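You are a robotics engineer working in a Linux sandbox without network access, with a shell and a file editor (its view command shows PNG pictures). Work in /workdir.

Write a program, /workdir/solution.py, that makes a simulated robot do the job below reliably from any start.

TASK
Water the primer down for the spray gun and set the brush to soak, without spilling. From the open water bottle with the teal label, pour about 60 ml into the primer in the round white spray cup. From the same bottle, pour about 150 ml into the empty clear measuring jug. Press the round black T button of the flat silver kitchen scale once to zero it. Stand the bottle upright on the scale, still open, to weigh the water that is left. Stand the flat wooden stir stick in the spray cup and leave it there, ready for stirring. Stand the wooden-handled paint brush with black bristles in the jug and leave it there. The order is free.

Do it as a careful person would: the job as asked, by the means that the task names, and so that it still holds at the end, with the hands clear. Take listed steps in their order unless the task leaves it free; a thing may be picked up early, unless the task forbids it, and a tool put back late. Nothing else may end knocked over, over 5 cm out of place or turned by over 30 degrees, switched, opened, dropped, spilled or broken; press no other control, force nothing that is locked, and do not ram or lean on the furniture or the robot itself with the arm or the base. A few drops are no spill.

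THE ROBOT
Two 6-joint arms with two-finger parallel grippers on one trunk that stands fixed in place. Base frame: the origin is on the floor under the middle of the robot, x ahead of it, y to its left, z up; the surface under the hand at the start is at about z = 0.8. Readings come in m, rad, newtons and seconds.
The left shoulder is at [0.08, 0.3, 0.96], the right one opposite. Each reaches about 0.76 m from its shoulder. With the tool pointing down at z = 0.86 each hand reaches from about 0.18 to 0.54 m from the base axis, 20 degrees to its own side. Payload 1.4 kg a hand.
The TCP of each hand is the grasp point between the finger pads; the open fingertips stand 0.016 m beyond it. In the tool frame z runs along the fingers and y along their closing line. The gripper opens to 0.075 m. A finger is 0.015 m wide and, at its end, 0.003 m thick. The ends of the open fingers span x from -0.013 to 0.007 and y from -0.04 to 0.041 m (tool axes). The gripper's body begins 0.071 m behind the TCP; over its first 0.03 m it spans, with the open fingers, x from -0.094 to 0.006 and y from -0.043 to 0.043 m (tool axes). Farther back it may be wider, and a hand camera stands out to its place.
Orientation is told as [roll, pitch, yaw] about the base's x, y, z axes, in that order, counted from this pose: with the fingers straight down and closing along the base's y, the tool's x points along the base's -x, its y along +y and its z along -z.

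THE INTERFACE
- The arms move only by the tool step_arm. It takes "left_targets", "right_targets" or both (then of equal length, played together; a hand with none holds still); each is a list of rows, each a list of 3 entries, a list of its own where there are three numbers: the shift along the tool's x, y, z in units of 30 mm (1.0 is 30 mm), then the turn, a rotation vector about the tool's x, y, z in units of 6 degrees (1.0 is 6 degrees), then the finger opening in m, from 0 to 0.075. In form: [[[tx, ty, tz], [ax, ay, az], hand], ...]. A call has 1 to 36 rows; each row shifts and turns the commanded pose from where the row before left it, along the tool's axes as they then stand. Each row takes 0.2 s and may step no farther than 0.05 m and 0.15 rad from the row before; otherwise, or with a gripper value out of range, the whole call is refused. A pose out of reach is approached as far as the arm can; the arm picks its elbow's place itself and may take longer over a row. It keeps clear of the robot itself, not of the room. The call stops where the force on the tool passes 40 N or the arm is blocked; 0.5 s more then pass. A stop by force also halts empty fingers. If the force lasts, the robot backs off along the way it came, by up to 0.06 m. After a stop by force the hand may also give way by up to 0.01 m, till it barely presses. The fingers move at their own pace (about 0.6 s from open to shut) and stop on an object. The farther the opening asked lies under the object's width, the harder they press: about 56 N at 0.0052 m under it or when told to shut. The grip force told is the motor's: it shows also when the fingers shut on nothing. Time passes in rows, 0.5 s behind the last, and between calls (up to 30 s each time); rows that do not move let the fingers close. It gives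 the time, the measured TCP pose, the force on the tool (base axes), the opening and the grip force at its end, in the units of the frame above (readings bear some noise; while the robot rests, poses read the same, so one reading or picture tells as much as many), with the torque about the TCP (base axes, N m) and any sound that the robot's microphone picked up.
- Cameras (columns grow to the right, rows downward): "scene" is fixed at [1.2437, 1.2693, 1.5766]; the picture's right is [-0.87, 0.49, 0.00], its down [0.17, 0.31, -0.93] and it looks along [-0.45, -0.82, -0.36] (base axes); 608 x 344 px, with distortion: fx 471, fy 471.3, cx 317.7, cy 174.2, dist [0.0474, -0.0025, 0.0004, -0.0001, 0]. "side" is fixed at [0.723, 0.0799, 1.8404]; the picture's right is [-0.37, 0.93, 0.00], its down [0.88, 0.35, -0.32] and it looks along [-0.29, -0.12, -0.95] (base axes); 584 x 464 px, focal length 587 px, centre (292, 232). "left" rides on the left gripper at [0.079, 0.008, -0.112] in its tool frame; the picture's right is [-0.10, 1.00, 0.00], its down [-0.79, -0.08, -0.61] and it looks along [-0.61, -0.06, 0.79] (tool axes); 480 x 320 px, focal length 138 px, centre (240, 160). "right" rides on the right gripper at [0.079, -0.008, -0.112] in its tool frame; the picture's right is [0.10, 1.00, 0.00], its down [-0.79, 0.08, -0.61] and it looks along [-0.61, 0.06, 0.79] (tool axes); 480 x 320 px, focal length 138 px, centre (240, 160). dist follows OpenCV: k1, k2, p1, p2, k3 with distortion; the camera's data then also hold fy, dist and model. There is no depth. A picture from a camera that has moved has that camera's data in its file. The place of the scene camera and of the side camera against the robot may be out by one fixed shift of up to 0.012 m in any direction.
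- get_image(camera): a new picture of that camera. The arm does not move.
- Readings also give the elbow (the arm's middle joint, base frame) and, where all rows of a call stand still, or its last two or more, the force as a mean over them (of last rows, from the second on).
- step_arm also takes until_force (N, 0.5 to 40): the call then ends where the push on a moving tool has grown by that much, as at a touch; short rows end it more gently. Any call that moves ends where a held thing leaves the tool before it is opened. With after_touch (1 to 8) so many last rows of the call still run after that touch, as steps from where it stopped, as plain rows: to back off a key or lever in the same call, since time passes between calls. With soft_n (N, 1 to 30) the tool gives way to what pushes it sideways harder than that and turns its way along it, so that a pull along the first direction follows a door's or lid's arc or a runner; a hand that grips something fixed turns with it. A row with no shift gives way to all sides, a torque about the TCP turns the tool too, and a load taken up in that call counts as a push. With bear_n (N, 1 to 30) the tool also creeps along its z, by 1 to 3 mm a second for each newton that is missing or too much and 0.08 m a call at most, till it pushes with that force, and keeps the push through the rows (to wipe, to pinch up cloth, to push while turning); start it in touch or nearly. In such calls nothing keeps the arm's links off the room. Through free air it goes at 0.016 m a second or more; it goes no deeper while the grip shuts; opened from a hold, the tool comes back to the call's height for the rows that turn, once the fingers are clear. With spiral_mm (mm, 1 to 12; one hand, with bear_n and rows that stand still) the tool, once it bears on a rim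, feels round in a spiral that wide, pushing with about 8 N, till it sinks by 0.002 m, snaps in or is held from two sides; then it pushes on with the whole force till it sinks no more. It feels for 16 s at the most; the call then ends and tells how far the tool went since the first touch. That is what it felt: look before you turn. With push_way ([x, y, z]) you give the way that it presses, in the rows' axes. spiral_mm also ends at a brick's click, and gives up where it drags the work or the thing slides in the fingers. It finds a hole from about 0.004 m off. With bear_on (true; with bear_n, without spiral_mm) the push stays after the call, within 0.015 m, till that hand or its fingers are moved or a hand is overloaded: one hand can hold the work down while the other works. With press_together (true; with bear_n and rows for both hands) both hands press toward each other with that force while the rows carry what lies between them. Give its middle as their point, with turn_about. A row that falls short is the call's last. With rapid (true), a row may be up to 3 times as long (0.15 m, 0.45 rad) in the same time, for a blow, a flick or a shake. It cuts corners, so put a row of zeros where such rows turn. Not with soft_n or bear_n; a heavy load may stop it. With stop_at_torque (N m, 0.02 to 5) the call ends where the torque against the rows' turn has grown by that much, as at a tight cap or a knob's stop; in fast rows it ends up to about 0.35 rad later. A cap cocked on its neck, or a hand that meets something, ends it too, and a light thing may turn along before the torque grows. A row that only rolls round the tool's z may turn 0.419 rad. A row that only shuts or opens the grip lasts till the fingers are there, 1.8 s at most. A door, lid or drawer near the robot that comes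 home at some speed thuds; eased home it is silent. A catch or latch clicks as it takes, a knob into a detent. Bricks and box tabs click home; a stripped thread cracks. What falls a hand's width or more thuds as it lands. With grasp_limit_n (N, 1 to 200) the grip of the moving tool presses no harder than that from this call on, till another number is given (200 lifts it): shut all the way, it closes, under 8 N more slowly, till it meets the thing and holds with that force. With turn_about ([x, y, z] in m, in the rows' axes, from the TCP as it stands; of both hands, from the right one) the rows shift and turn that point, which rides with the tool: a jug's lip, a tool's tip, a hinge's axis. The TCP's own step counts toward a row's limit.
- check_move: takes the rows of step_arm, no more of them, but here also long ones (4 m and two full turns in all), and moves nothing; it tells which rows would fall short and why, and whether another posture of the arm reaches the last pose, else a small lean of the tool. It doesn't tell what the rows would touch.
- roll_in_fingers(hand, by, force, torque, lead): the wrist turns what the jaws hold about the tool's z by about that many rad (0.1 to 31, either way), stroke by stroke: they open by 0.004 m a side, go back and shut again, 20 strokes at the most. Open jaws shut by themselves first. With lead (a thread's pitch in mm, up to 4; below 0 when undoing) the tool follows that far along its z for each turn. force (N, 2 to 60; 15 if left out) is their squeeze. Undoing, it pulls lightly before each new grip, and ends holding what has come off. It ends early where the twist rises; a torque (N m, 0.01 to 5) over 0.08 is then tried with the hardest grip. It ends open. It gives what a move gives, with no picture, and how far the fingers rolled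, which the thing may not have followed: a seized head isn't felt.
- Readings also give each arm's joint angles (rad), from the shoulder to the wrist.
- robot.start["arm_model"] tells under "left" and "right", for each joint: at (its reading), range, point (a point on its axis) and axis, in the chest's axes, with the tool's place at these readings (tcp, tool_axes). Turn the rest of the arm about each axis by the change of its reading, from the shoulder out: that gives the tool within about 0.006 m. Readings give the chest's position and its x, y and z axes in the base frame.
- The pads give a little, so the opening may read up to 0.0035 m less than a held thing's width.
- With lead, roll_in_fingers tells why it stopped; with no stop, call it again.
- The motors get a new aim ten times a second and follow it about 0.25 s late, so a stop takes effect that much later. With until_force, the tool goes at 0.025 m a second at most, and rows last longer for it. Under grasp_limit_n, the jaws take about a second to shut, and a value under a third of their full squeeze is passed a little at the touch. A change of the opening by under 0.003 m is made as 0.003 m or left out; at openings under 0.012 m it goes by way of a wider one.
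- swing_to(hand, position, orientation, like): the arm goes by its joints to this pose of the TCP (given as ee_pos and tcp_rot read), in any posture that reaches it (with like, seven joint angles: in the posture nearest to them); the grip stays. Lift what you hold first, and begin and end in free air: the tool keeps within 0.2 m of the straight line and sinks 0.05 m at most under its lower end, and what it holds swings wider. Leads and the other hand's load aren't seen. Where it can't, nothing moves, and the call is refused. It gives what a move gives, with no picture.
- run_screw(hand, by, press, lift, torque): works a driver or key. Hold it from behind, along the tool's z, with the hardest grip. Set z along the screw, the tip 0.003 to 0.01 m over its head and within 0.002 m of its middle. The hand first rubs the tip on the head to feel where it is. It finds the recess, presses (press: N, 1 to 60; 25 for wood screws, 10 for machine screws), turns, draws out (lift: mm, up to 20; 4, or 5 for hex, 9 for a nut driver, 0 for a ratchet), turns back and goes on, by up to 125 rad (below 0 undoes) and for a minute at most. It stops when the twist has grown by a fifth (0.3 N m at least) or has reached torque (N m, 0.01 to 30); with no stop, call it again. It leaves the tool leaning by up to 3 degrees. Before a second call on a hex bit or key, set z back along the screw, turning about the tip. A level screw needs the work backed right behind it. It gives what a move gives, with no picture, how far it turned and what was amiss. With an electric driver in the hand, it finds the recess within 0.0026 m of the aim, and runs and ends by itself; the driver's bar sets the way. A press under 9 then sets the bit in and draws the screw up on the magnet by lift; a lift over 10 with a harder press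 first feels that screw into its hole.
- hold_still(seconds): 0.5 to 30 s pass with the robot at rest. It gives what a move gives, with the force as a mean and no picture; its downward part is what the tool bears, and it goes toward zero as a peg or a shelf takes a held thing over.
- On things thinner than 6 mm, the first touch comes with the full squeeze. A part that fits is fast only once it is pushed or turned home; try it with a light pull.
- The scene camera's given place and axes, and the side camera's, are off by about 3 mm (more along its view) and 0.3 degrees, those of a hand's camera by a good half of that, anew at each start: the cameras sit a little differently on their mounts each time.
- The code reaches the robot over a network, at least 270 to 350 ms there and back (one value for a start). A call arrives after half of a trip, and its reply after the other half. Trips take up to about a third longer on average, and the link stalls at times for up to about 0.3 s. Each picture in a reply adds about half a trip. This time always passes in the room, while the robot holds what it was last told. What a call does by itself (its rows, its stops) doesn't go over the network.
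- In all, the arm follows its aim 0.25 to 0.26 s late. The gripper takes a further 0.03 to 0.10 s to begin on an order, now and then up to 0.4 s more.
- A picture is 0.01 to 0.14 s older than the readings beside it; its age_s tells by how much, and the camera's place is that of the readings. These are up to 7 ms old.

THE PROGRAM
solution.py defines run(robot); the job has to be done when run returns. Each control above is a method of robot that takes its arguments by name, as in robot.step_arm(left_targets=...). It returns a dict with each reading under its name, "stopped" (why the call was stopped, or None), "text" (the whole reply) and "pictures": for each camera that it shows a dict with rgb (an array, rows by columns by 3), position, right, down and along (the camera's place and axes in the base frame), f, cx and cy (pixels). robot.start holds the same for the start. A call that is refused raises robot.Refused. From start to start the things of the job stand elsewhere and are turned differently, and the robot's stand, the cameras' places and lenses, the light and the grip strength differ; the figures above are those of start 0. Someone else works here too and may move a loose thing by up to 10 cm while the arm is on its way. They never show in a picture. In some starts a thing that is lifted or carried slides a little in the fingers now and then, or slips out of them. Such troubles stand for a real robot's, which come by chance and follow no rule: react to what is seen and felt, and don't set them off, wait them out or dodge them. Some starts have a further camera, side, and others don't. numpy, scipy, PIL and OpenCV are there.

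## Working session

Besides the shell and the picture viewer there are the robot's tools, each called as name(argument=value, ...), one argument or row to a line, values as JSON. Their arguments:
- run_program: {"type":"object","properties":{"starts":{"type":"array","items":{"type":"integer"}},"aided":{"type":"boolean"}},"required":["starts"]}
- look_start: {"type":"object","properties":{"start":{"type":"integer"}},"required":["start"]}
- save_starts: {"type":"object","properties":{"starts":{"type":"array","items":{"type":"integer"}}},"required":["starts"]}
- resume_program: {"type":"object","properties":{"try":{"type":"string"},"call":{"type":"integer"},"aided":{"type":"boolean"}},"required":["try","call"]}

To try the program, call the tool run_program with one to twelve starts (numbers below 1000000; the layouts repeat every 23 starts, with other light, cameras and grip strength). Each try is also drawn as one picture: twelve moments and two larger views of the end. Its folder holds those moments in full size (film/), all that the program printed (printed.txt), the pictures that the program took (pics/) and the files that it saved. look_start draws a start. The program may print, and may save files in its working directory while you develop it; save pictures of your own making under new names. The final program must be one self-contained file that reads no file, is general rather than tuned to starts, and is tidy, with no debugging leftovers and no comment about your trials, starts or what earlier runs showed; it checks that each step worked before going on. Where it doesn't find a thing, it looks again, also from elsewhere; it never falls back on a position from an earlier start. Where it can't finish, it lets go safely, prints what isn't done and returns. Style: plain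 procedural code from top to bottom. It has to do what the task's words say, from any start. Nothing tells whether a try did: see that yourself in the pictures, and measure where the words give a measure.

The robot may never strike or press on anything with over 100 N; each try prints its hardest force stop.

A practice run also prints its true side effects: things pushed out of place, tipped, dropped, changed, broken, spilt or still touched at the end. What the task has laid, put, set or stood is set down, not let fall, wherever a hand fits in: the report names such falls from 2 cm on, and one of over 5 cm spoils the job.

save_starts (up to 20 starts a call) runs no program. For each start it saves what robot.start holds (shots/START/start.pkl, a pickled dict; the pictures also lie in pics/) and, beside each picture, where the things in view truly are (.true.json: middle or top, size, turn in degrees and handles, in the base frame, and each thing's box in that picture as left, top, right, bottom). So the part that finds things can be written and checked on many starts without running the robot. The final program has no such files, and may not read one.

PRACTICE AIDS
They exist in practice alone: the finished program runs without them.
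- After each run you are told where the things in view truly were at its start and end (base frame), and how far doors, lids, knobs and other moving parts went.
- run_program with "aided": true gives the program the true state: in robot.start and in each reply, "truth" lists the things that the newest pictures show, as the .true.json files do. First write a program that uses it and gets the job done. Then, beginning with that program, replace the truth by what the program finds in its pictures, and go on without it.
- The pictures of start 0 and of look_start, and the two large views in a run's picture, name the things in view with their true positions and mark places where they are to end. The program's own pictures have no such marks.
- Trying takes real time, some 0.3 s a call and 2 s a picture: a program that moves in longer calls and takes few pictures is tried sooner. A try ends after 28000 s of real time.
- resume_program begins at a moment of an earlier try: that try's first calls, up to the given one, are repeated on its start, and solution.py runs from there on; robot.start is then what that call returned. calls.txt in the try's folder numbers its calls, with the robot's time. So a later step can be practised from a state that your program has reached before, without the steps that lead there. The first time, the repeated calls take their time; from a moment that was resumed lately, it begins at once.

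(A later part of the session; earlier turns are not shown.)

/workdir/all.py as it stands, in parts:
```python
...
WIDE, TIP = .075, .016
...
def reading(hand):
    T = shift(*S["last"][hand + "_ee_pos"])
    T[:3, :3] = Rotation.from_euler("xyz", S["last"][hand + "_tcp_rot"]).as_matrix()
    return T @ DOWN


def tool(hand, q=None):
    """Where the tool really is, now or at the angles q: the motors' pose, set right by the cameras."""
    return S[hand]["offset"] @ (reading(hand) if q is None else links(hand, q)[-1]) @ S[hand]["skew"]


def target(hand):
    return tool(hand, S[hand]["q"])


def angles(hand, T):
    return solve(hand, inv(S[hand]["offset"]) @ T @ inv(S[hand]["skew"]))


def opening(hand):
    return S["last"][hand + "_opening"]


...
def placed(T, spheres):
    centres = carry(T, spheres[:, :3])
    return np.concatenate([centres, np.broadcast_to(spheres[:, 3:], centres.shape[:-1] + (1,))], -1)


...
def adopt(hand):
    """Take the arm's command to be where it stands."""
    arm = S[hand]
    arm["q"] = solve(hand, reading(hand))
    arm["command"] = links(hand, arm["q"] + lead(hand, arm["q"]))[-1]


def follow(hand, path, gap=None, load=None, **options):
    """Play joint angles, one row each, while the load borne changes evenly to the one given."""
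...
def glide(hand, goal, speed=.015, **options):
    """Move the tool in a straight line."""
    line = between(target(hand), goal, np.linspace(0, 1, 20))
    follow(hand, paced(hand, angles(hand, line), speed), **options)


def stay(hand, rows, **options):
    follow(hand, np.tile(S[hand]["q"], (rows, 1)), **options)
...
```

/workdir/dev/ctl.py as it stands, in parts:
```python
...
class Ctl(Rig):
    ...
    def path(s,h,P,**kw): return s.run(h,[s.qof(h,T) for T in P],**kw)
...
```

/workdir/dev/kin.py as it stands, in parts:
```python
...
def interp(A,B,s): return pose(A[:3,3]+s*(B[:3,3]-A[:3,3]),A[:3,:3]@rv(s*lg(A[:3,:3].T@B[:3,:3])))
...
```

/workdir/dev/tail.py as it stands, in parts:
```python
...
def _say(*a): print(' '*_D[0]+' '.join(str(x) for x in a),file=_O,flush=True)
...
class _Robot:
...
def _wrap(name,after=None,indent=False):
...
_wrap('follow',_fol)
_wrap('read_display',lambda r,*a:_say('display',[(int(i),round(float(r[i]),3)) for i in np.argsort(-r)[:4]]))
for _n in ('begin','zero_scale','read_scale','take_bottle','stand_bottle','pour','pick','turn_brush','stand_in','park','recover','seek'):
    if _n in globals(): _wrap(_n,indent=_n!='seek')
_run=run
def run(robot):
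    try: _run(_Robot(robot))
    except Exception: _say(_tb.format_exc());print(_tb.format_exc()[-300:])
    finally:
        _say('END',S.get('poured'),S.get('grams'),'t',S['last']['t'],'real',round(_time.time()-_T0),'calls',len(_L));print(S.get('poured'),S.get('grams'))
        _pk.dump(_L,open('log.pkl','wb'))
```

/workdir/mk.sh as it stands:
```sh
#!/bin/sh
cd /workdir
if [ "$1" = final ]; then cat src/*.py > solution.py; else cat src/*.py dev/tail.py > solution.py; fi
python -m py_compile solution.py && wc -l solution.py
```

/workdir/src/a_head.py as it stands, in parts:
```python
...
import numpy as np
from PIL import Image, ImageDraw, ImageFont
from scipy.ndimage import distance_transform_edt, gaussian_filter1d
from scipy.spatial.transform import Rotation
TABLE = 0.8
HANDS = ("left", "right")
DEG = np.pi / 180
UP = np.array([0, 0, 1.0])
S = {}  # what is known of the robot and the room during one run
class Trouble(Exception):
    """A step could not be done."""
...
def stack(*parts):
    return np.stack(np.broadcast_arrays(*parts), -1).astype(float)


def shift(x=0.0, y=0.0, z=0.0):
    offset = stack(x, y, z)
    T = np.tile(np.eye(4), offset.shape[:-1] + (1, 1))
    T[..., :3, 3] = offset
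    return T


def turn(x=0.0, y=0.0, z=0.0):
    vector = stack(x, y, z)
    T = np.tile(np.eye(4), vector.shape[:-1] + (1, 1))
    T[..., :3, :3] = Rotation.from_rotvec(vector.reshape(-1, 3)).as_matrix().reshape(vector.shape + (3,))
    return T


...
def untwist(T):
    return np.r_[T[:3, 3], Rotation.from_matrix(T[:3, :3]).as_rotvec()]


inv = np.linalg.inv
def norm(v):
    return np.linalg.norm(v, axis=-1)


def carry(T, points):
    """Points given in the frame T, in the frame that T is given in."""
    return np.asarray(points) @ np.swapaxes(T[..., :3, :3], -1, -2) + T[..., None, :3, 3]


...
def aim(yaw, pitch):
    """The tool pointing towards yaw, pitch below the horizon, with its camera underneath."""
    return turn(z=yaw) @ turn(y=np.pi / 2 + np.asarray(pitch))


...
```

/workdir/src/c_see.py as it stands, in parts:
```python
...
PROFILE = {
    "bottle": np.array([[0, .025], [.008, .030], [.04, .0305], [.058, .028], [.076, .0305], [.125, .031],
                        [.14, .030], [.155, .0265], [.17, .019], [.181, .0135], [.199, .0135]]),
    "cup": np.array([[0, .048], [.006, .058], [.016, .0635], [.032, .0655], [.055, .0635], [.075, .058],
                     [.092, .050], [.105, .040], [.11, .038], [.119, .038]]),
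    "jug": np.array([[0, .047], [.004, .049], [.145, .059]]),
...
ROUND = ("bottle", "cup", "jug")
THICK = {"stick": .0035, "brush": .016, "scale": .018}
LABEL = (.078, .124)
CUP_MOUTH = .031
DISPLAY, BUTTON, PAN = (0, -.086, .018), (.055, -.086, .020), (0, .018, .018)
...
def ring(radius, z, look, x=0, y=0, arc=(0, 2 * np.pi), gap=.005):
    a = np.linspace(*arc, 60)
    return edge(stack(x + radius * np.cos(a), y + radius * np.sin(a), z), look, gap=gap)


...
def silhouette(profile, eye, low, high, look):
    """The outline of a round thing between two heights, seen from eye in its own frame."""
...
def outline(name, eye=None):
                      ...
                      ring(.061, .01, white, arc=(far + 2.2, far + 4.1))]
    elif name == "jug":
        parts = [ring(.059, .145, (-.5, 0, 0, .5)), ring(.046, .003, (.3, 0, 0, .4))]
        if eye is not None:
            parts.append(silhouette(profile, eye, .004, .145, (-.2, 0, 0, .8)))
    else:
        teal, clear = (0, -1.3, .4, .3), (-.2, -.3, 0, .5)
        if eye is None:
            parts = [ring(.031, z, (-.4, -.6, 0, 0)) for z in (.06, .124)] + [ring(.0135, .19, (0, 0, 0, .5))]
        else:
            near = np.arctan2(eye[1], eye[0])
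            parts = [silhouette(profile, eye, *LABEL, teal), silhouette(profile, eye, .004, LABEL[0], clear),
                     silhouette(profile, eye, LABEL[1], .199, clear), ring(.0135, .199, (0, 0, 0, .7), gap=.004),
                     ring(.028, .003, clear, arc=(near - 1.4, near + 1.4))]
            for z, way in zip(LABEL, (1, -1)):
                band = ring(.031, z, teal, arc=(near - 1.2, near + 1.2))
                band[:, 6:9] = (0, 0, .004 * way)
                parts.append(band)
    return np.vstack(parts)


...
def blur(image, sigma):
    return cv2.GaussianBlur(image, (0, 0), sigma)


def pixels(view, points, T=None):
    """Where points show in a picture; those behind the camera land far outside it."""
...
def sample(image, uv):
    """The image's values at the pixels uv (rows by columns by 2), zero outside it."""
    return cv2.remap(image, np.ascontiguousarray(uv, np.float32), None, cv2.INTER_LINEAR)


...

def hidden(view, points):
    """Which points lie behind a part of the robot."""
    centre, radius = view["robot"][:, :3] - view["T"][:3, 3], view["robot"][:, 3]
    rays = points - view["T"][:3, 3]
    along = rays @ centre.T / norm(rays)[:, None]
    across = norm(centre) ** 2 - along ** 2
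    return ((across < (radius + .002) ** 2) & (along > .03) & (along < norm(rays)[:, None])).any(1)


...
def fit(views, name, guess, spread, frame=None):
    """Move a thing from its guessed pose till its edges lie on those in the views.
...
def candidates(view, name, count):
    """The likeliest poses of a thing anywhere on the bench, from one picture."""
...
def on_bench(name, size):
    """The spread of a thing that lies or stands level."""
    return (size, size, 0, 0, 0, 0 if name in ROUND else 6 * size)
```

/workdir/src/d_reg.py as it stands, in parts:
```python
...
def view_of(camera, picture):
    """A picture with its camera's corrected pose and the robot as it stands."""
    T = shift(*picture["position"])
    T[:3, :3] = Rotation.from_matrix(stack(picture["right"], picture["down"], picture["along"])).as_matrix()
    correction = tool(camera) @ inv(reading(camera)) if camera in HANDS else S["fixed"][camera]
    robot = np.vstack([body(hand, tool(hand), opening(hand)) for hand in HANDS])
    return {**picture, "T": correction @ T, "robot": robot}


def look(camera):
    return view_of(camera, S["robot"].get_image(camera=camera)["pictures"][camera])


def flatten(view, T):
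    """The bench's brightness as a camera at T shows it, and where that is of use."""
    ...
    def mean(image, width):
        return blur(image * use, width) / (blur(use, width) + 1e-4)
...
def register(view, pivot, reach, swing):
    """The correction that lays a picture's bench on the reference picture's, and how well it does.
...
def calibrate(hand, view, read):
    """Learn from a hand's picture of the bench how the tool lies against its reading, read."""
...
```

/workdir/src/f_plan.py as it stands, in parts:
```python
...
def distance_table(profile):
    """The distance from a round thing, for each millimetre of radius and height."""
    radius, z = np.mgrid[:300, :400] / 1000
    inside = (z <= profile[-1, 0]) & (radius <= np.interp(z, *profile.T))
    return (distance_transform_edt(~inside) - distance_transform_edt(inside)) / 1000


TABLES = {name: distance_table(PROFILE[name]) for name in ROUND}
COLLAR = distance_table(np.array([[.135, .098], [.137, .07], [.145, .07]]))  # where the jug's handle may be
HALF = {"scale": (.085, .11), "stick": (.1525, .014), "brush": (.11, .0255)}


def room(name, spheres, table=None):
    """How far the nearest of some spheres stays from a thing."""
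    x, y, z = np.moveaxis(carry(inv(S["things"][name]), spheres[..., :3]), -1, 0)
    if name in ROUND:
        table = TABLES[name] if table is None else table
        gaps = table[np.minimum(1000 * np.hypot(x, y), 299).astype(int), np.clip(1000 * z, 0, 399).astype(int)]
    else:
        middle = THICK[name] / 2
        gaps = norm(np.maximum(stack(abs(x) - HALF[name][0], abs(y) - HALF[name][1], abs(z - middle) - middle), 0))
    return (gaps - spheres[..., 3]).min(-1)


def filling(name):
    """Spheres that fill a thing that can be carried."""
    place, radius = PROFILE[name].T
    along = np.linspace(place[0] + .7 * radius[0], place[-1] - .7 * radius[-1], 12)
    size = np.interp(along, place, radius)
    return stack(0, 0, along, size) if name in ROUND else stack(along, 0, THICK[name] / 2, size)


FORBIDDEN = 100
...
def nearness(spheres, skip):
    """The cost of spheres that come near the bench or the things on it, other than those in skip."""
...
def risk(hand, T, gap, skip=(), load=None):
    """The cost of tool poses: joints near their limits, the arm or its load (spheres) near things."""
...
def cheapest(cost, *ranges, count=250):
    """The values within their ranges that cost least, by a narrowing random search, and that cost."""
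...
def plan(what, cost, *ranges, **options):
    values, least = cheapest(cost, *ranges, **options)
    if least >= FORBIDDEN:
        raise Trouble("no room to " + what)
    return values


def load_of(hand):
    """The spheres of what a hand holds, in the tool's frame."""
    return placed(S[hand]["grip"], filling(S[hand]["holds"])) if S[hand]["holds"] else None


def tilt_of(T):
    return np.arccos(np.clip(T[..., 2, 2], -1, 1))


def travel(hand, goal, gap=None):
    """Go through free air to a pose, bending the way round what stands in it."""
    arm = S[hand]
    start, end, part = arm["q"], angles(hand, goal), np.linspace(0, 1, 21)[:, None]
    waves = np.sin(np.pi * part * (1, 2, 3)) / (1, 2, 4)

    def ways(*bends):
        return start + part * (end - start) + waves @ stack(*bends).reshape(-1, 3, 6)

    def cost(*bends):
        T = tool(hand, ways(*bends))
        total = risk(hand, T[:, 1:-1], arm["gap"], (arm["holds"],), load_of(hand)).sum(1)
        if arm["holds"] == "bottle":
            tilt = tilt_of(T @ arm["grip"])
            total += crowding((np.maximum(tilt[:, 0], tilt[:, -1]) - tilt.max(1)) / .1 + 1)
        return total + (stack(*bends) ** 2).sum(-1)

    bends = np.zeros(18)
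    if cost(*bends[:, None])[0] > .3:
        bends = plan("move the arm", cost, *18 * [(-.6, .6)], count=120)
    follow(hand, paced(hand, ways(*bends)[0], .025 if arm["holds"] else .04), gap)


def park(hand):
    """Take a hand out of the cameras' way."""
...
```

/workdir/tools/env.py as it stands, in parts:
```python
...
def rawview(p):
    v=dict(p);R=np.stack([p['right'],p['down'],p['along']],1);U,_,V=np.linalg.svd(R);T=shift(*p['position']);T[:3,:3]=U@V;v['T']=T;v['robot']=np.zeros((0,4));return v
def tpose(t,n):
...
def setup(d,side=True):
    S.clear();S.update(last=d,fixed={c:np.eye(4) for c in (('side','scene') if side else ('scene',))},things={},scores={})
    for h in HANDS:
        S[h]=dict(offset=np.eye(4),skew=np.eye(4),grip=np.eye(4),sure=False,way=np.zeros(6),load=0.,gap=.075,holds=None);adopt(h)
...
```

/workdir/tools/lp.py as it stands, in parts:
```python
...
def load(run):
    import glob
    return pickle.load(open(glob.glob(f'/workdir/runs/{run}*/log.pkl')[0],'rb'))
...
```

View /workdir/v/a.png

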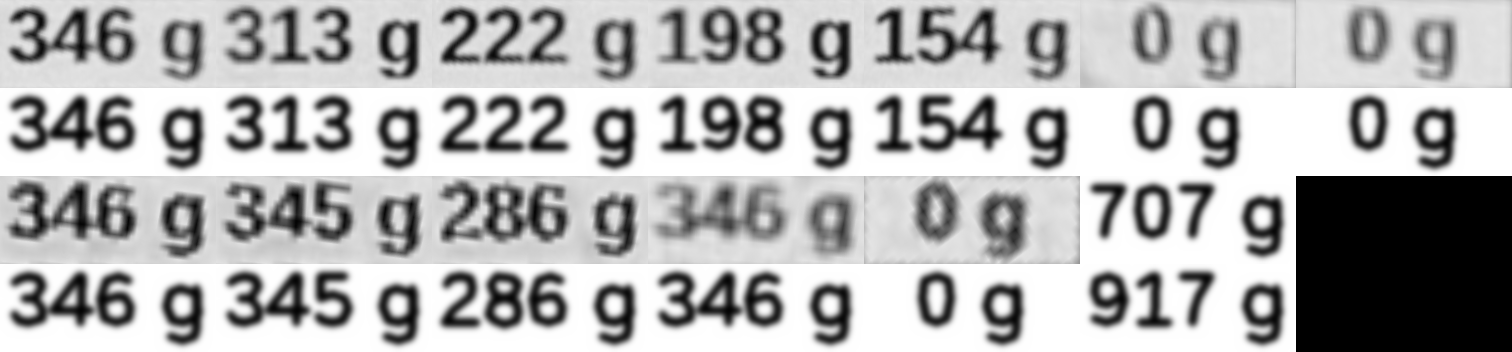

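```bash
cd /workdir && cp -r src /tmp/src_old && python - <<'E'
import re
p='src/c_see.py';s=open(p).read()
s=s.replace('''    "bottle": np.array([[0, .025], [.008, .030], [.04, .0305], [.058, .028], [.076, .0305], [.125, .031],
                        [.14, .030], [.155, .0265], [.17, .019], [.181, .0135], [.199, .0135]]),''','''    "bottle": np.array([[0, .026], [.008, .0305], [.04, .0305], [.058, .028], [.076, .0305], [.125, .0305],
                        [.14, .030], [.155, .0268], [.17, .0195], [.181, .013], [.199, .013]]),''')
s=s.replace("LABEL = (.078, .124)","LABEL = (.075, .12)")
s=s.replace("for z in (.06, .124)]","for z in (.06, .12)]")
s=s.replace('''            near = np.arctan2(eye[1], eye[0])
            parts = [silhouette(profile, eye, *LABEL''','''            near = np.arctan2(eye[1], eye[0])
            if norm(eye) < .5:  # from close by, the glancing light eats the outermost rim
                profile = profile - (0, .0018)
            parts = [silhouette(profile, eye, *LABEL''')
s=s.replace("ring(.0135, .199,","ring(.013, .199,").replace("band = ring(.031, z,","band = ring(.0305, z,")
s=s.replace('''def hidden(view, points):
    """Which points lie behind a part of the robot."""
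    centre, radius = view["robot"][:, :3] - view["T"][:3, 3], view["robot"][:, 3]''','''def hidden(view, points):
    """Which points lie behind the robot or what it holds."""
    spheres = np.vstack([view["robot"], *view["loads"]])
    centre, radius = spheres[:, :3] - view["T"][:3, 3], spheres[:, 3]''')
open(p,'w').write(s)
p='src/d_reg.py';s=open(p).read()
s=s.replace('''    return {**picture, "T": correction @ T, "robot": robot}''','''    loads = [placed(tool(hand), load_of(hand)) for hand in HANDS if S[hand]["holds"]]
    return {**picture, "T": correction @ T, "robot": robot, "loads": loads}''')
open(p,'w').write(s)
p='src/f_plan.py';s=open(p).read()
s=s.replace('''TABLES = {name: distance_table(PROFILE[name]) for name in ROUND}
''','''TABLES = {name: distance_table(PROFILE[name]) for name in ROUND}
# A vessel with all the room that a flat thing may take while it leans in it.
FILLED = {"jug": distance_table(np.vstack([PROFILE["jug"], [[.17, .085], [.225, .06]]])),
          "cup": distance_table(np.vstack([PROFILE["cup"], [[.28, .1], [.31, .06]]]))}
''')
s=s.replace('''        table = TABLES[name] if table is None else table
''','''        if table is None:
            table = FILLED[name] if name in S["filled"].values() else TABLES[name]
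''')
s=s.replace('''def travel(hand, goal, gap=None):''','''def travel(hand, goal, gap=None):''')
s+='''

def back_off(hand):
    """Draw a hand clear of what it was working at: an empty one backwards, a laden one upwards."""
    arm, start = S[hand], target(hand)

    def pose(back, up):
        return shift(z=up) @ start @ shift(z=-back)

    def cost(back, up):
        part = np.linspace(.25, 1, 4)[:, None]
        T = pose(part * back, part * up)
        return risk(hand, T, arm["gap"], (arm["holds"],), load_of(hand)).sum(0) + 10 * (back + up)

    way, _ = cheapest(cost, (0, 0 if arm["holds"] else .1), (0, .2))
    glide(hand, pose(*way))
'''
open(p,'w').write(s)
E
cat > src/e_find.py <<'E'


# ---------------------------------------------------------------- finding the things

SURE = {"scale": .45, "bottle": .3, "cup": .36, "jug": .22, "stick": .6, "brush": .42}  # least match


def holder(name):
    return next((hand for hand in HANDS if S[hand]["holds"] == name), None)


def fixed_views():
    return [look(camera) for camera in S["fixed"]]


def over_pan(T):
    x, y, _ = (inv(S["things"]["scale"]) @ T)[:3, 3] - PAN
    return max(abs(x), abs(y)) < .055


def seek(views, name):
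    """Search the whole bench for a thing; gives its pose and match."""
    found = (None, 0.0)
    for view in views:
        for guess in candidates(view, name, 3):
            if name == "bottle" and "scale" in S["things"] and over_pan(guess):
                guess = shift(z=PAN[2]) @ guess
            pose, match, seen = fit(views, name, guess, on_bench(name, .005))
            if seen > 30 and match > found[1]:
                found = (pose, match)
        if found[1] > SURE[name]:
            break
    return found


def survey(views):
    """Bring the places of the things that stand about up to date; gives those that have moved."""
    moved = []
    for name in SURE:
        if name in S["filled"] or holder(name):
            continue
        known, match = S["things"].get(name), 0.0
        if known is not None:
            pose, match, seen = fit(views, name, known, on_bench(name, .004))
            if seen < 40:
                S["match"][name] = 0.0
                continue
        if match < max(SURE[name], .88 * S["match"].get(name, 0)):
            other, better = seek(views, name)
            if better > max(SURE[name], match + .04):
                pose, match = other, better
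        S["match"][name] = match
        if match >= SURE[name]:
            S["things"][name] = pose
            if known is None or norm(pose[:3, 3] - known[:3, 3]) > .018:
                moved.append(name)
    return moved


# The display's signs as pen strokes: x and y by turns, in half millimetres, 22 to a digit.
STROKES = {
    "0": [11, 2, 5, 4, 4, 13, 6, 23, 11, 25, 16, 23, 18, 13, 17, 4, 11, 2],
    "1": [5, 6, 11, 2, 13, 2, 12, 25, 5, 25, 19, 25],
    "2": [4, 6, 6, 3, 11, 2, 16, 3, 17, 8, 16, 12, 7, 19, 3, 25, 19, 25],
    "3": [4, 5, 7, 3, 11, 2, 16, 3, 18, 7, 14, 13, 9, 13, 14, 13, 18, 18, 18, 23, 11, 25, 6, 24, 4, 21],
    "4": [15, 25, 16, 2, 14, 2, 1, 19, 20, 19],
    "5": [17, 2, 5, 2, 5, 13, 11, 11, 17, 13, 19, 18, 16, 24, 11, 25, 6, 24, 4, 22],
    "6": [17, 4, 12, 2, 6, 4, 3, 13, 5, 23, 11, 25, 17, 23, 18, 17, 15, 12, 11, 12, 5, 14],
    "7": [4, 2, 18, 2, 12, 12, 10, 18, 9, 25],
    "8": [11, 13, 6, 11, 4, 6, 7, 2, 15, 3, 18, 6, 16, 11, 5, 15, 3, 21, 6, 24, 11, 26, 17, 24, 18, 20, 17, 15, 11, 13],
    "9": [4, 23, 10, 25, 16, 23, 19, 14, 16, 4, 11, 2, 5, 4, 4, 10, 6, 15, 11, 16, 17, 12],
    "g": [30, 11, 21, 8, 16, 10, 14, 17, 17, 24, 23, 25, 30, 21, 29, 8, 29, 28, 28, 32, 22, 34, 16, 32],
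}


def numeral(grams):
    """How the scale's display shows a number of grams, at a quarter of a millimetre a pixel."""
    image, text = np.zeros((88, 216), np.float32), f"{grams}g"
    zoom = 2.03 if grams > 99 else 2.2
    for place, sign in enumerate(text):
        points = np.reshape(STROKES[sign], (-1, 2)) + (22 * place - 11 * len(text) - 6, -18)
        cv2.polylines(image, [np.int32(8 * (zoom * points + (106, 44)))], False, 1, 7, shift=3)
    return -blur(image, 3)


def read_display(view, scale):
    """The grams on the display of the scale at this pose, or None where they are not plain."""
    x, y = np.meshgrid(np.arange(-.04, .04, .00025), np.arange(.018, -.018, -.00025))
    grey = sample(view["rgb"], pixels(view, carry(scale, stack(x, y, 0) + DISPLAY))).mean(2).astype(np.float32)
    grey /= blur(cv2.dilate(grey, np.ones((25, 25))), 6) + 1
    numerals = [numeral(grams) for grams in range(600)]
    best = max(numerals, key=lambda image: cv2.matchTemplate(grey, image, cv2.TM_CCOEFF_NORMED).max())
    column, row = cv2.minMaxLoc(cv2.matchTemplate(grey, best, cv2.TM_CCOEFF_NORMED))[3]
    try:
        _, warp = cv2.findTransformECC(best, grey, np.float32([[1, 0, column], [0, 1, row]]), cv2.MOTION_AFFINE)
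    except cv2.error:
        return None
    text = cv2.warpAffine(grey, warp, best.shape[::-1], flags=cv2.INTER_LINEAR | cv2.WARP_INVERSE_MAP)
    matches = np.array([np.corrcoef(text.ravel(), image.ravel())[0, 1] for image in numerals])
    grams = int(matches.argmax())
    rival = matches[abs(np.arange(600) - grams) > 3].max()
    return grams if matches[grams] > max(.88, rival + .008) else None
E
cat > src/g_task.py <<'E'


# ---------------------------------------------------------------- looking before acting

CLOSE = {"bottle": .25, "scale": .4, "stick": .4, "brush": .35}  # least match in a hand's picture
LOOKOUTS = (("left", .5, .15), ("right", .45, -.15), ("left", .42, .33), ("right", .4, -.35), ("left", .65, .15))


def need(*names):
    """Make sure that these things are known; those that are not are looked for from above."""
    for hand, x, y in LOOKOUTS:
        if all(name in S["things"] for name in names):
            return
        if not S[hand]["holds"]:
            travel(hand, shift(x, y, 1.1) @ aim(0, 1.45 - 2 * (x - .4)))
            view = look(hand)
            calibrate(hand, view, reading(hand))
            survey([view])
            park(hand)
    for name in names:
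        if name not in S["things"]:
            raise Trouble(f"the {name} is nowhere to be seen")


def arrive(hand, pose, gap=None, at=None):
    """Go to a pose in free air, and make sure that nothing was moved meanwhile, least of all the thing at."""
    travel(hand, pose, gap)
    views = fixed_views()
    moved = survey(views)
    if at and S["match"][at] < .7 * SURE[at]:
        moved.append(at)
    if moved:
        raise Trouble(f"the {moved[0]} is not where it was")
    return views


def sight(hand, name):
    """Take a thing's place from the camera of the hand that is about to touch it."""
    view, known = look(hand), S["things"][name]
    if name == "bottle":
        middle = known @ shift(z=.1)
        pose, match, _ = fit([view], name, known, (.006, .006, .004, .025, .025, 0), middle)
        pose = shift(*(pose @ shift(z=.1) - middle)[:2, 3]) @ known
    else:
        calibrate(hand, view, reading(hand))
        pose, match, _ = fit([view], name, known, on_bench(name, .004))
    if match < CLOSE[name]:
        raise Trouble(f"the {name} is not where it was")
    S["things"][name] = pose


def check_hold(hand, views=()):
    """Make sure that the hand still has its thing, and see where that really is."""
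    arm = S[hand]
    name, T = arm["holds"], tool(hand)
    if opening(hand) < .012:
        raise Trouble(f"the {name} has slipped out")
    if name != "bottle":
        view = {**look(hand), "loads": []}
        pose, match, _ = fit([view], name, T @ arm["grip"], (.006, .001, .002, .04, .04, .03), T @ shift(z=TIP))
        if match > CLOSE[name]:
            arm["grip"] = inv(T) @ pose
    if views:
        views, known = [{**view, "loads": []} for view in views], T @ arm["grip"]
        swing = (0, .04, 0) if name == "bottle" else (.02, .04, .02)
        pose, match, _ = fit(views, name, known, (.007, .004, .005, *swing), T)
        if name == "bottle" and norm(untwist(inv(known) @ pose)[3:]) < .045:
            pose, match, _ = fit(views, name, known, (.007, .004, .005, 0, 0, 0), T)
        if match > CLOSE[name]:
            arm["grip"] = inv(T) @ pose


def shut(hand, name, force, widths):
    """Close the fingers on a thing and make sure that they have it."""
    gap = S[hand]["gap"]
    stay(hand, 1, gap=0, grasp_limit_n=force)
    stay(hand, 3)
    if not widths[0] < opening(hand) < widths[1]:
        stay(hand, 1, gap=gap)
        raise Trouble(f"the fingers missed the {name}")
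    S[hand].update(holds=name, grip=inv(tool(hand)) @ S["things"][name])


def let_go(hand, gap):
    stay(hand, 5, load=0.0)
    stay(hand, 1, gap=gap)
    S[hand]["holds"] = None


# ---------------------------------------------------------------- the scale

def zero_scale():
    """Press the T button till it clicks."""
    hand = "left"

    def touch(yaw, pitch):
        button = carry(S["things"]["scale"], [BUTTON])[0]
        return shift(*button) @ aim(yaw, pitch) @ shift(x=-.004, z=-TIP)

    def cost(yaw, pitch):
        T = touch(yaw, pitch)
        return risk(hand, T, 0, ("scale", "bench")) + risk(hand, shift(z=.07) @ T, 0) + .1 * yaw ** 2

    if S["clicked"]:
        return
    need("scale")
    way = plan("press the button", cost, (-1.5, 1.5), (1.3, 1.42))
    arrive(hand, shift(z=.07) @ touch(*way), 0)
    for height in (.025, .008):
        sight(hand, "scale")
        glide(hand, shift(z=height) @ touch(*way))
    for depth in (.007, .012, .018):
        glide(hand, shift(z=-depth) @ touch(*way), .004)
        S["clicked"] = "click" in S["last"]["text"]
        if S["clicked"]:
            break
    glide(hand, shift(z=.06) @ touch(*way))
    if not S["clicked"]:
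        raise Trouble("the button did not click")


def read_scale():
    """The grams that the scale shows, read from close above, if need be from either side."""
    hand = "left"

    def pose(yaw, pitch, distance):
        display = shift(*carry(S["things"]["scale"], [DISPLAY])[0])
        return display @ aim(yaw, pitch) @ turn(y=-.1) @ shift(z=-distance) @ turn(y=.1) @ shift(-.079, 0, .112)

    def cost(yaw, pitch, distance):
        return risk(hand, pose(yaw, pitch, distance), WIDE) + 40 * distance - pitch + .1 * yaw ** 2

    for yaws in ((-1.7, 0), (0, 1.7)):
        way, least = cheapest(cost, yaws, (.9, 1.57), (.14, .25))
        if least < FORBIDDEN:
            travel(hand, pose(*way), WIDE)
            for _ in range(2):
                view = look(hand)
                spread = (.006, .006, .004, .025, .025, .04)
                grams = read_display(view, fit([view], "scale", S["things"]["scale"], spread, tool(hand))[0])
                if grams is not None and EMPTY < grams < S.get("grams", 600) + 4:
                    return grams
    raise Trouble("the scale cannot be read")


# ---------------------------------------------------------------- the bottle

WANTED = {"jug": 150, "cup": 60}  # ml
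NEAR_ENOUGH = {"jug": 8, "cup": 5}
LIP, MOUTH = .011, .199  # the radius and height of the bottle's opening
EMPTY = 20  # the bare bottle's grams
LINGER = 18  # the ml that still stand above the lip when a pour ends


def on_scale():
    bottle = S["things"]["bottle"]
    return not holder("bottle") and over_pan(bottle) and bottle[2, 3] > TABLE + PAN[2] / 2


def take_bottle():
    hand = "left"

    def grasp(yaw, pitch, height):
        x, y, z = S["things"]["bottle"][:3, 3]
        return shift(x, y, z + height) @ aim(yaw, pitch) @ shift(z=.004)

    def before(T):
        return shift(z=.03) @ T @ shift(z=-.11)

    def cost(*way):
        T = grasp(*way)
        near = sum(risk(hand, pose, WIDE, ("bottle",)) for pose in (T, shift(z=.06) @ T, T @ shift(z=-.06)))
        return near + risk(hand, before(T), WIDE)

    ranges = ((.22, .22), (.09, .09)) if on_scale() else ((0, .28), (.085, .12))
    way = plan("take the bottle", cost, (-1.4, 1.2), *ranges)
    arrive(hand, before(grasp(*way)), WIDE)
    sight(hand, "bottle")
    glide(hand, grasp(*way) @ shift(z=-.06))
    sight(hand, "bottle")
    glide(hand, grasp(*way))
    S["things"]["bottle"] = shift(*S["things"]["bottle"][:3, 3]) @ turn(z=way[0])
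    shut(hand, "bottle", 12, (.048, .066))
    stay(hand, 5, load=.0098 * S.get("grams", 360))
    glide(hand, shift(z=.06) @ target(hand))
    check_hold(hand)


def stand_bottle(foot, at=None):
    """Stand the held bottle at the place that foot() gives, and draw the hand back."""
    hand, arm = "left", S["left"]

    def stand(yaw):
        return shift(*foot()) @ turn(z=yaw) @ inv(arm["grip"])

    def cost(yaw):
        T, skip = stand(yaw), ("bottle",)
        return (risk(hand, T, WIDE, skip) + risk(hand, T @ shift(z=-.08), WIDE, skip)
                + risk(hand, shift(z=.045) @ T, WIDE, skip, load_of(hand)))

    yaw, = plan("stand the bottle", cost, (-1.4, 1.2))
    check_hold(hand, arrive(hand, shift(z=.045) @ stand(yaw), at=at))
    glide(hand, shift(z=-.004) @ stand(yaw), .008)
    let_go(hand, WIDE)
    S["things"]["bottle"] = shift(*foot())
    glide(hand, target(hand) @ shift(z=-.08))


def capacity(tilt):
    """The millilitres that stay in the bottle at a tilt."""
    z = np.arange(.0015, MOUTH, .001)
    radius = np.interp(z, *PROFILE["bottle"].T) - .0008
    level = np.clip((LIP - (MOUTH - z) / np.tan(tilt)) / radius, -1, 1)
    return (radius ** 2 * (np.arccos(level) - level * np.sqrt(1 - level ** 2))).sum() * 1000


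def tilt_for(grams):
    """The tilt that a pour has to end at to leave the bottle with this weight."""
    tilts = np.arange(100, 20, -.5) * DEG
    return np.interp(grams - EMPTY - LINGER, [capacity(tilt) for tilt in tilts], tilts)


def pour(vessel):
    """Tip the held bottle over a vessel, to a tilt that falls safely short of too much, and back."""
    hand, arm = "left", S["left"]
    rest = S["grams"] - WANTED[vessel] + S["poured"][vessel]
    first, full = tilt_for(S["grams"] + LINGER) - 14 * DEG, tilt_for(rest) + S.get("bias", 0)

    def tipped(tilt, toward, spin, height, rise):
        lip = shift(z=PROFILE[vessel][-1, 0] + height + rise * (full - tilt)) @ turn(z=toward) @ shift(x=-.008)
        bottle = lip @ turn(y=tilt) @ shift(x=-LIP, z=-MOUTH) @ turn(z=np.pi / 2 + spin)
        return shift(*S["things"][vessel][:3, 3]) @ bottle @ inv(arm["grip"])

    def cost(toward, spin, height, rise):
        T = tipped(np.linspace(first, full, 4)[:, None], toward, spin, height, rise)
        return risk(hand, T, .056, ("bottle",), load_of(hand)).mean(0) + 60 * height + 10 * rise + 8 * spin ** 2

    # The tilt is only repeatable in the posture in which its bias was weighed.
    same = S["way"].get(vessel)
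    ranges = np.transpose([same, same]) if same else ((-2.9, -.8), (-.7, .1))
    way = plan("pour", cost, *ranges, (.03, .1), (0, .15))
    doubt = 2 if same else 18 if "bias" in S else 42
    last = tilt_for(rest + doubt) + S.get("bias", 0)
    check_hold(hand, arrive(hand, tipped(first, *way), at=vessel))
    glide(hand, tipped(first, *way))
    S["pouring"] = (vessel, None)
    follow(hand, angles(hand, tipped(np.linspace(first, last - 2 * DEG, 16), *way)))
    more = last - tilt_of(tool(hand) @ arm["grip"])
    tilts = last - 2 * DEG + np.clip(more, .5 * DEG, 4 * DEG) * np.linspace(.2, 1, 5)
    follow(hand, angles(hand, tipped(tilts, *way)))
    S["last"] = S["robot"].hold_still(seconds=8)
    S["pouring"], S["way"] = (vessel, tilt_of(tool(hand) @ arm["grip"])), {vessel: tuple(way[:2])}
    follow(hand, angles(hand, tipped(np.linspace(tilts[-1], first, 11)[1:], *way)))
    S["pouring"] += ("over",)


def weigh():
    """Stand the bottle on the scale, and book what it has lost since it last stood there."""
    if not on_scale():
        if not holder("bottle"):
            take_bottle()
        stand_bottle(lambda: carry(S["things"]["scale"], [PAN])[0], "scale")
    grams = read_scale()
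    if S["pouring"]:
        vessel, tilt = S["pouring"][:2]
        S["poured"][vessel] += S["grams"] - grams
        if tilt:
            S["bias"] = tilt - tilt_for(grams)
    S["grams"], S["pouring"] = grams, None


def share_water():
    """Pour and weigh by turns till both vessels have their share; the bottle stays on the scale."""
    need("scale", "bottle", "cup", "jug")
    if "grams" not in S or S["pouring"]:
        weigh()
    for vessel in WANTED:
        for _ in range(6):
            if S["poured"][vessel] >= WANTED[vessel] - NEAR_ENOUGH[vessel]:
                break
            if not holder("bottle"):
                take_bottle()
            pour(vessel)
            weigh()
        else:
            raise Trouble(f"the {vessel} does not fill")
    if not on_scale():
        weigh()
    park("left")


# ---------------------------------------------------------------- the stick and the brush

PLACES = {"stick": (-.12, 0), "brush": (-.085, -.065)}  # where along its length each may be held
SLANTS = {"stick": (-.08, .08), "brush": (-.1, .35)}
LEANS = {"stick": (.05, .14), "brush": (.1, .25)}


def pinch(place, slant):
    """The tool in the frame of a flat thing, with its camera towards the working end."""
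    return shift(x=place) @ turn(x=np.pi) @ turn(y=slant) @ shift(z=-TIP)


def gap_for(name, place):
    return 2 * max(np.interp(place + np.array([-.01, 0, .01]), *PROFILE[name].T)) + .016


def standing(name, vessel, yaw, lean):
    """A flat thing on its working end in a vessel, leaning towards yaw."""
    floor = shift(*S["things"][vessel][:3, 3] + .004 * UP) @ turn(z=yaw) @ shift(x=-.004)
    return floor @ aim(0, lean) @ turn(x=np.pi) @ shift(x=-HALF[name][0], z=-THICK[name] / 2)


def pick_cost(hand, name, lying, place, slant):
    T, gap = lying @ pinch(place, slant), gap_for(name, np.mean(place))
    return risk(hand, T, gap, (name, "bench")) + risk(hand, T @ shift(z=-.05), gap, (name,))


def stand_cost(hand, name, vessel, hold, yaw, lean):
    T = standing(name, vessel, yaw, lean) @ hold
    return sum(risk(hand, pose, WIDE, (name,))
               for pose in (T, shift(z=PROFILE[vessel][-1, 0] + .03) @ T, shift(z=.03) @ T @ shift(z=-.06)))


def pick(hand, name, place, slant):
    """Take a flat thing off the bench by its edges."""
    def above(height):
        return S["things"][name] @ pinch(place, slant) @ shift(z=-height)

    gap = gap_for(name, place)
    arrive(hand, shift(z=.03) @ above(.05), gap)
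    sight(hand, name)
    glide(hand, above(.03))
    sight(hand, name)
    glide(hand, above(-.004), .01)
    shut(hand, name, 40, (gap - .028, gap - .008))
    glide(hand, target(hand) @ shift(z=-.05), .01)
    check_hold(hand)


def lay(hand, lying):
    """Lay the held flat thing on the bench at this pose."""
    name, gap = S[hand]["holds"], min(opening(hand) + .018, WIDE)
    down = lying @ inv(S[hand]["grip"])
    travel(hand, down @ shift(z=-.045))
    glide(hand, shift(z=-.003) @ down, .01)
    let_go(hand, gap)
    S["things"][name] = lying
    glide(hand, target(hand) @ shift(z=-.06))


def turn_brush(hand):
    """Lay the brush so that the hand has room at its handle."""
    name, place = "brush", .033

    def laid(yaw, forward, aside):
        return shift(forward, aside) @ S["things"][name] @ shift(x=place) @ turn(z=yaw) @ shift(x=-place)

    def cost(slant, *move):
        lying = laid(*move)
        return (pick_cost(hand, name, S["things"][name], place, slant) + pick_cost(hand, name, lying, place, slant)
                + pick_cost(hand, name, lying, -.078, .2) + nearness(placed(lying, filling(name)), (name, "bench"))
                + slant ** 2 + move[0] ** 2 + 100 * (move[1] ** 2 + move[2] ** 2))

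    slant, *move = plan("turn the brush", cost, (-.45, .1), (-1, 1), (0, .05), (-.08, .08))
    pick(hand, name, place, slant)
    lay(hand, laid(*move))


def take_flat(name, vessel):
    """Pick a flat thing up with the hand and in the way that will let it be stood in the vessel."""
    def choose():
        options = []
        for hand in HANDS:
            def cost(place, slant, yaw, lean):
                return (pick_cost(hand, name, S["things"][name], place, slant) + slant ** 2 + 30 * place ** 2
                        + stand_cost(hand, name, vessel, pinch(place, slant), yaw, lean))
            way, least = cheapest(cost, PLACES[name], SLANTS[name], (-1.5, 1.5), LEANS[name])
            options.append((least, hand, way[0], way[1]))
        return min(options)

    least, hand, place, slant = choose()
    if name == "brush" and least > 2:
        turn_brush("right")
        least, hand, place, slant = choose()
    if least >= FORBIDDEN:
        raise Trouble(f"no room to take the {name}")
    pick(hand, name, place, slant)


def stand_in(name, vessel):
    """Stand a flat thing in a vessel, working end down."""
    if name in S["filled"]:
        return
    need(name, vessel)
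    if not holder(name):
        take_flat(name, vessel)
    hand = holder(name)
    arm, depth = S[hand], PROFILE[vessel][-1, 0]
    way = plan(f"stand the {name}", lambda yaw, lean: stand_cost(hand, name, vessel, inv(arm["grip"]), yaw, lean),
               (-1.5, 1.5), LEANS[name])

    def inside(height):
        return shift(z=height) @ standing(name, vessel, *way) @ inv(arm["grip"])

    check_hold(hand, arrive(hand, inside(depth + .035), at=vessel))
    glide(hand, inside(depth + .012))
    check_hold(hand, fixed_views())
    glide(hand, inside(depth + .012))
    glide(hand, inside(depth - .025), .006)
    if tool(hand)[2, 3] > target(hand)[2, 3] + .012:
        raise Trouble(f"the {name} has caught on the rim")
    glide(hand, inside(-.006), .01)
    let_go(hand, WIDE)
    glide(hand, shift(z=.03) @ target(hand) @ shift(z=-.06))
    S["filled"][name] = vessel
    del S["things"][name]
    park(hand)


# ---------------------------------------------------------------- the job

def begin(robot):
    """Take the hands out of the way, set the cameras right and find the things."""
    cameras = [camera for camera in ("side", "scene") if camera in robot.start["pictures"]]
    S.clear()
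    S.update(robot=robot, last=robot.start, fixed=dict.fromkeys(cameras, np.eye(4)), things={}, match={}, filled={},
             clicked=False, poured=dict.fromkeys(WANTED, 0), pouring=None, way={})
    for hand in HANDS:
        S[hand] = dict(offset=np.eye(4), skew=np.eye(4), sure=False, way=np.zeros(6), gap=WIDE,
                       holds=None, grip=np.eye(4), load=0.0)
        adopt(hand)
    first = {hand: (view_of(hand, robot.start["pictures"][hand]), reading(hand)) for hand in HANDS}
    for hand in HANDS:
        glide(hand, shift(z=.1) @ target(hand), .03)
        park(hand)
    views = fixed_views()
    S["bench"] = flatten(views[0], views[0]["T"])
    for camera, view in zip(cameras[1:], views[1:]):
        correction, match = register(view, view["T"][:3, 3], .008, .006)
        if match > .17:
            S["fixed"][camera], view["T"] = correction, correction @ view["T"]
    for hand in HANDS:
        calibrate(hand, *first[hand])
    survey(views)


def recover():
    """After a mishap, draw both hands clear and look at everything afresh."""
    S["way"] = {}
    for hand in HANDS:
        if S[hand]["holds"] and opening(hand) < .012:
            S[hand].update(holds=None, load=0.0)
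        back_off(hand)
        park(hand)
    survey(fixed_views())
    for name in list(S["things"]):
        if not holder(name) and S["match"][name] < .7 * SURE[name]:
            del S["things"][name]


def put_back():
    """Set what the hands still hold down where it was taken from."""
    for hand in HANDS:
        name = S[hand]["holds"]
        if name == "bottle":
            stand_bottle(lambda: S["things"]["bottle"][:3, 3])
        elif name:
            lay(hand, S["things"][name])
        if name:
            park(hand)


def attempt(step, times):
    """Do a step, starting afresh after each mishap; gives whether it was done."""
    for count in range(times):
        try:
            if count:
                recover()
            step()
            return True
        except (Trouble, S["robot"].Refused) as trouble:
            print("Mishap:", trouble)
    return False


def run(robot):
    begin(robot)
    steps = {"zeroing the scale": zero_scale, "pouring and weighing the water": share_water,
             "standing the brush in the jug": lambda: stand_in("brush", "jug"),
             "standing the stick in the cup": lambda: stand_in("stick", "cup")}
    for what, step in steps.items():
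        if not attempt(step, 6):
            print("Not done:", what)
            attempt(put_back, 3)
    print(f"By the scale, the jug got {S['poured']['jug']} ml and the cup {S['poured']['cup']} ml.")
E
python - <<'E'
p='/workdir/dev/tail.py';s=open(p).read()
s=s.replace("""_wrap('read_display',lambda r,*a:_say('display',[(int(i),round(float(r[i]),3)) for i in np.argsort(-r)[:4]]))""","""_wrap('read_display',lambda r,*a:_say('display',r))
_wrap('weigh',lambda r,*a:_say('WEIGH',S['grams'],S['poured'],'bias',round(S.get('bias',0)/DEG,2)))
_wrap('pour',lambda r,*a:_say('POURED',S['pouring'][0],'tilt',round(S['pouring'][1]/DEG,2),'true',_TR.get('water bottle',{}).get('tilt')))
if _os.path.exists('/workdir/dev/dry'): zero_scale=share_water=lambda:None
if _os.path.exists('/workdir/dev/wet'): stand_in=lambda *a:None""")
s=s.replace("'stand_in','park','recover','seek'","'stand_in','park','recover','seek','lay','put_back'")
s=s.replace("print(S.get('poured'),S.get('grams'))","pass")
s=s.replace("""    try: _run(_Robot(robot))
""","""    try: _run(_Robot(robot));fixed_views()
""")
open(p,'w').write(s)
p='/workdir/tools/env.py';s=open(p).read()
s=s.replace("v['robot']=np.zeros((0,4));","v['robot']=np.zeros((0,4));v['loads']=[];").replace("things={},scores={})","things={},match={},filled={})")
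open(p,'w').write(s)
p='/workdir/src/a_head.py';s=open(p).read()
s=s.replace("from PIL import Image, ImageDraw, ImageFont\n","")
open(p,'w').write(s)
E
touch dev/dry; ./mk.sh; cat > tools/r6.py <<'E'
from env import *
for i in (42,78,113,148,183,14):
    r=load('010')[i];S.clear();S.update(r['S']);S['last']=r['read'];S['filled']={}
    view=view_of('left',r['pictures']['left']);t=time.time()
    print(read_display(view,fit([view],"scale",S["things"]["scale"],(.006,.006,.004,.025,.025,.04),tool('left'))[0]),round(time.time()-t,1))
E
cd tools; python r6.py
```

```text
1422 solution.py
346 1.1
313 1.1
222 1.1
198 1.1
154 1.0
0 1.0
```

run_program(
  starts=[0,1],
  aided=true,
)

```text
start 0: the program ran to its end; ended at 281 s after 122 calls; force stops 3, the hardest at 40 N; side effects: scale was pushed out of place; picture: runs/011_start0/film.png
truly, at the start (base frame, m): kitchen scale tare button middle [0.454, 0.125, 0.819], slid to -0.0 (shut 0.0, open 0.002); water bottle middle [0.704, 0.036, 0.9], turned -119.0 degrees; spray cup middle [0.532, 0.006, 0.859], turned -175.0 degrees; measuring jug middle [0.599, -0.176, 0.873], turned 6.0 degrees; kitchen scale pan top [0.558, 0.18, 0.818], turned -90.0 degrees; stir stick middle [0.42, -0.02, 0.802], turned -90.0 degrees; paint brush middle [0.419, -0.315, 0.808], turned -180.0 degrees; water bottle cap middle [0.41, 0.22, 0.805], turned -90.0 degrees; kitchen scale middle [0.54, 0.18, 0.809], turned -90.0 degrees
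truly, at the end (base frame, m): kitchen scale tare button middle [0.576, 0.114, 0.819], slid to -0.0 (shut 0.0, open 0.002); water bottle middle [0.704, 0.036, 0.9], turned -120.0 degrees; spray cup middle [0.543, 0.025, 0.859], turned 175.0 degrees; measuring jug middle [0.602, -0.173, 0.873], turned 7.0 degrees; kitchen scale pan top [0.679, 0.171, 0.818], turned -89.0 degrees; stir stick middle [0.569, 0.053, 0.932], turned 48.0 degrees; paint brush middle [0.604, -0.163, 0.9], turned -139.0 degrees; water bottle cap middle [0.41, 0.22, 0.805], turned -90.0 degrees
truly, parts that move: kitchen scale tare button slides from 0 (shut) to 2 (open) mm: -0 at the start, -0 to -0 on the way, -0 at the end
Mishap: the arm was stopped: stopped in row 2 (right hand): the force on the tool passed its limit at 40 N (the readings are from after the stop); the commanded pose is now the measured one
Mishap: the arm was stopped: stopped in row 4 (right hand): the force on the tool passed its limit at 40 N (the readings are from after the stop); the commanded pose is now the measured one
Mishap: the arm was stopped: stopped in row 4 (right hand): the force on the tool passed its limit at 40 N (the readings are from after the stop); the commanded pose is now the measured one
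Mishap: the arm was stopped: stopped in row 4 (right hand): the held thing left the tool; the commanded pose is now the measured one
By the scale, the jug got 0 ml and the cup 0 ml.

start 1: the program ran to its end; ended at 195 s after 82 calls; force stops 0; side effects: none; picture: runs/011_start1/film.png
truly, at the start (base frame, m): kitchen scale tare button middle [0.454, 0.225, 0.819], slid to -0.0 (shut 0.0, open 0.002); water bottle middle [0.723, 0.149, 0.9], turned 26.0 degrees; spray cup middle [0.577, 0.085, 0.86], turned 79.0 degrees; measuring jug middle [0.57, -0.125, 0.872], turned -90.0 degrees; kitchen scale pan top [0.558, 0.28, 0.818], turned -90.0 degrees; stir stick middle [0.388, 0.124, 0.802], turned 92.0 degrees; paint brush middle [0.419, -0.215, 0.808], turned -180.0 degrees; water bottle cap middle [0.41, 0.32, 0.805], turned -90.0 degrees; kitchen scale middle [0.54, 0.28, 0.809], turned -90.0 degrees
truly, at the end (base frame, m): kitchen scale tare button middle [0.454, 0.225, 0.819], slid to -0.0 (shut 0.0, open 0.002); water bottle middle [0.723, 0.149, 0.9], turned 26.0 degrees; spray cup middle [0.577, 0.085, 0.86], turned 79.0 degrees; measuring jug middle [0.57, -0.124, 0.872], turned -90.0 degrees; kitchen scale pan top [0.558, 0.28, 0.818], turned -90.0 degrees; stir stick middle [0.619, 0.088, 0.935], turned -178.0 degrees; paint brush middle [0.589, -0.085, 0.906], turned -142.0 degrees; water bottle cap middle [0.41, 0.32, 0.805], turned -90.0 degrees; kitchen scale middle [0.54, 0.28, 0.809], turned -90.0 degrees
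truly, parts that move: kitchen scale tare button slides from 0 (shut) to 2 (open) mm: -0 at the start, -0 to -0 on the way, -0 at the end
By the scale, the jug got 0 ml and the cup 0 ml.
```

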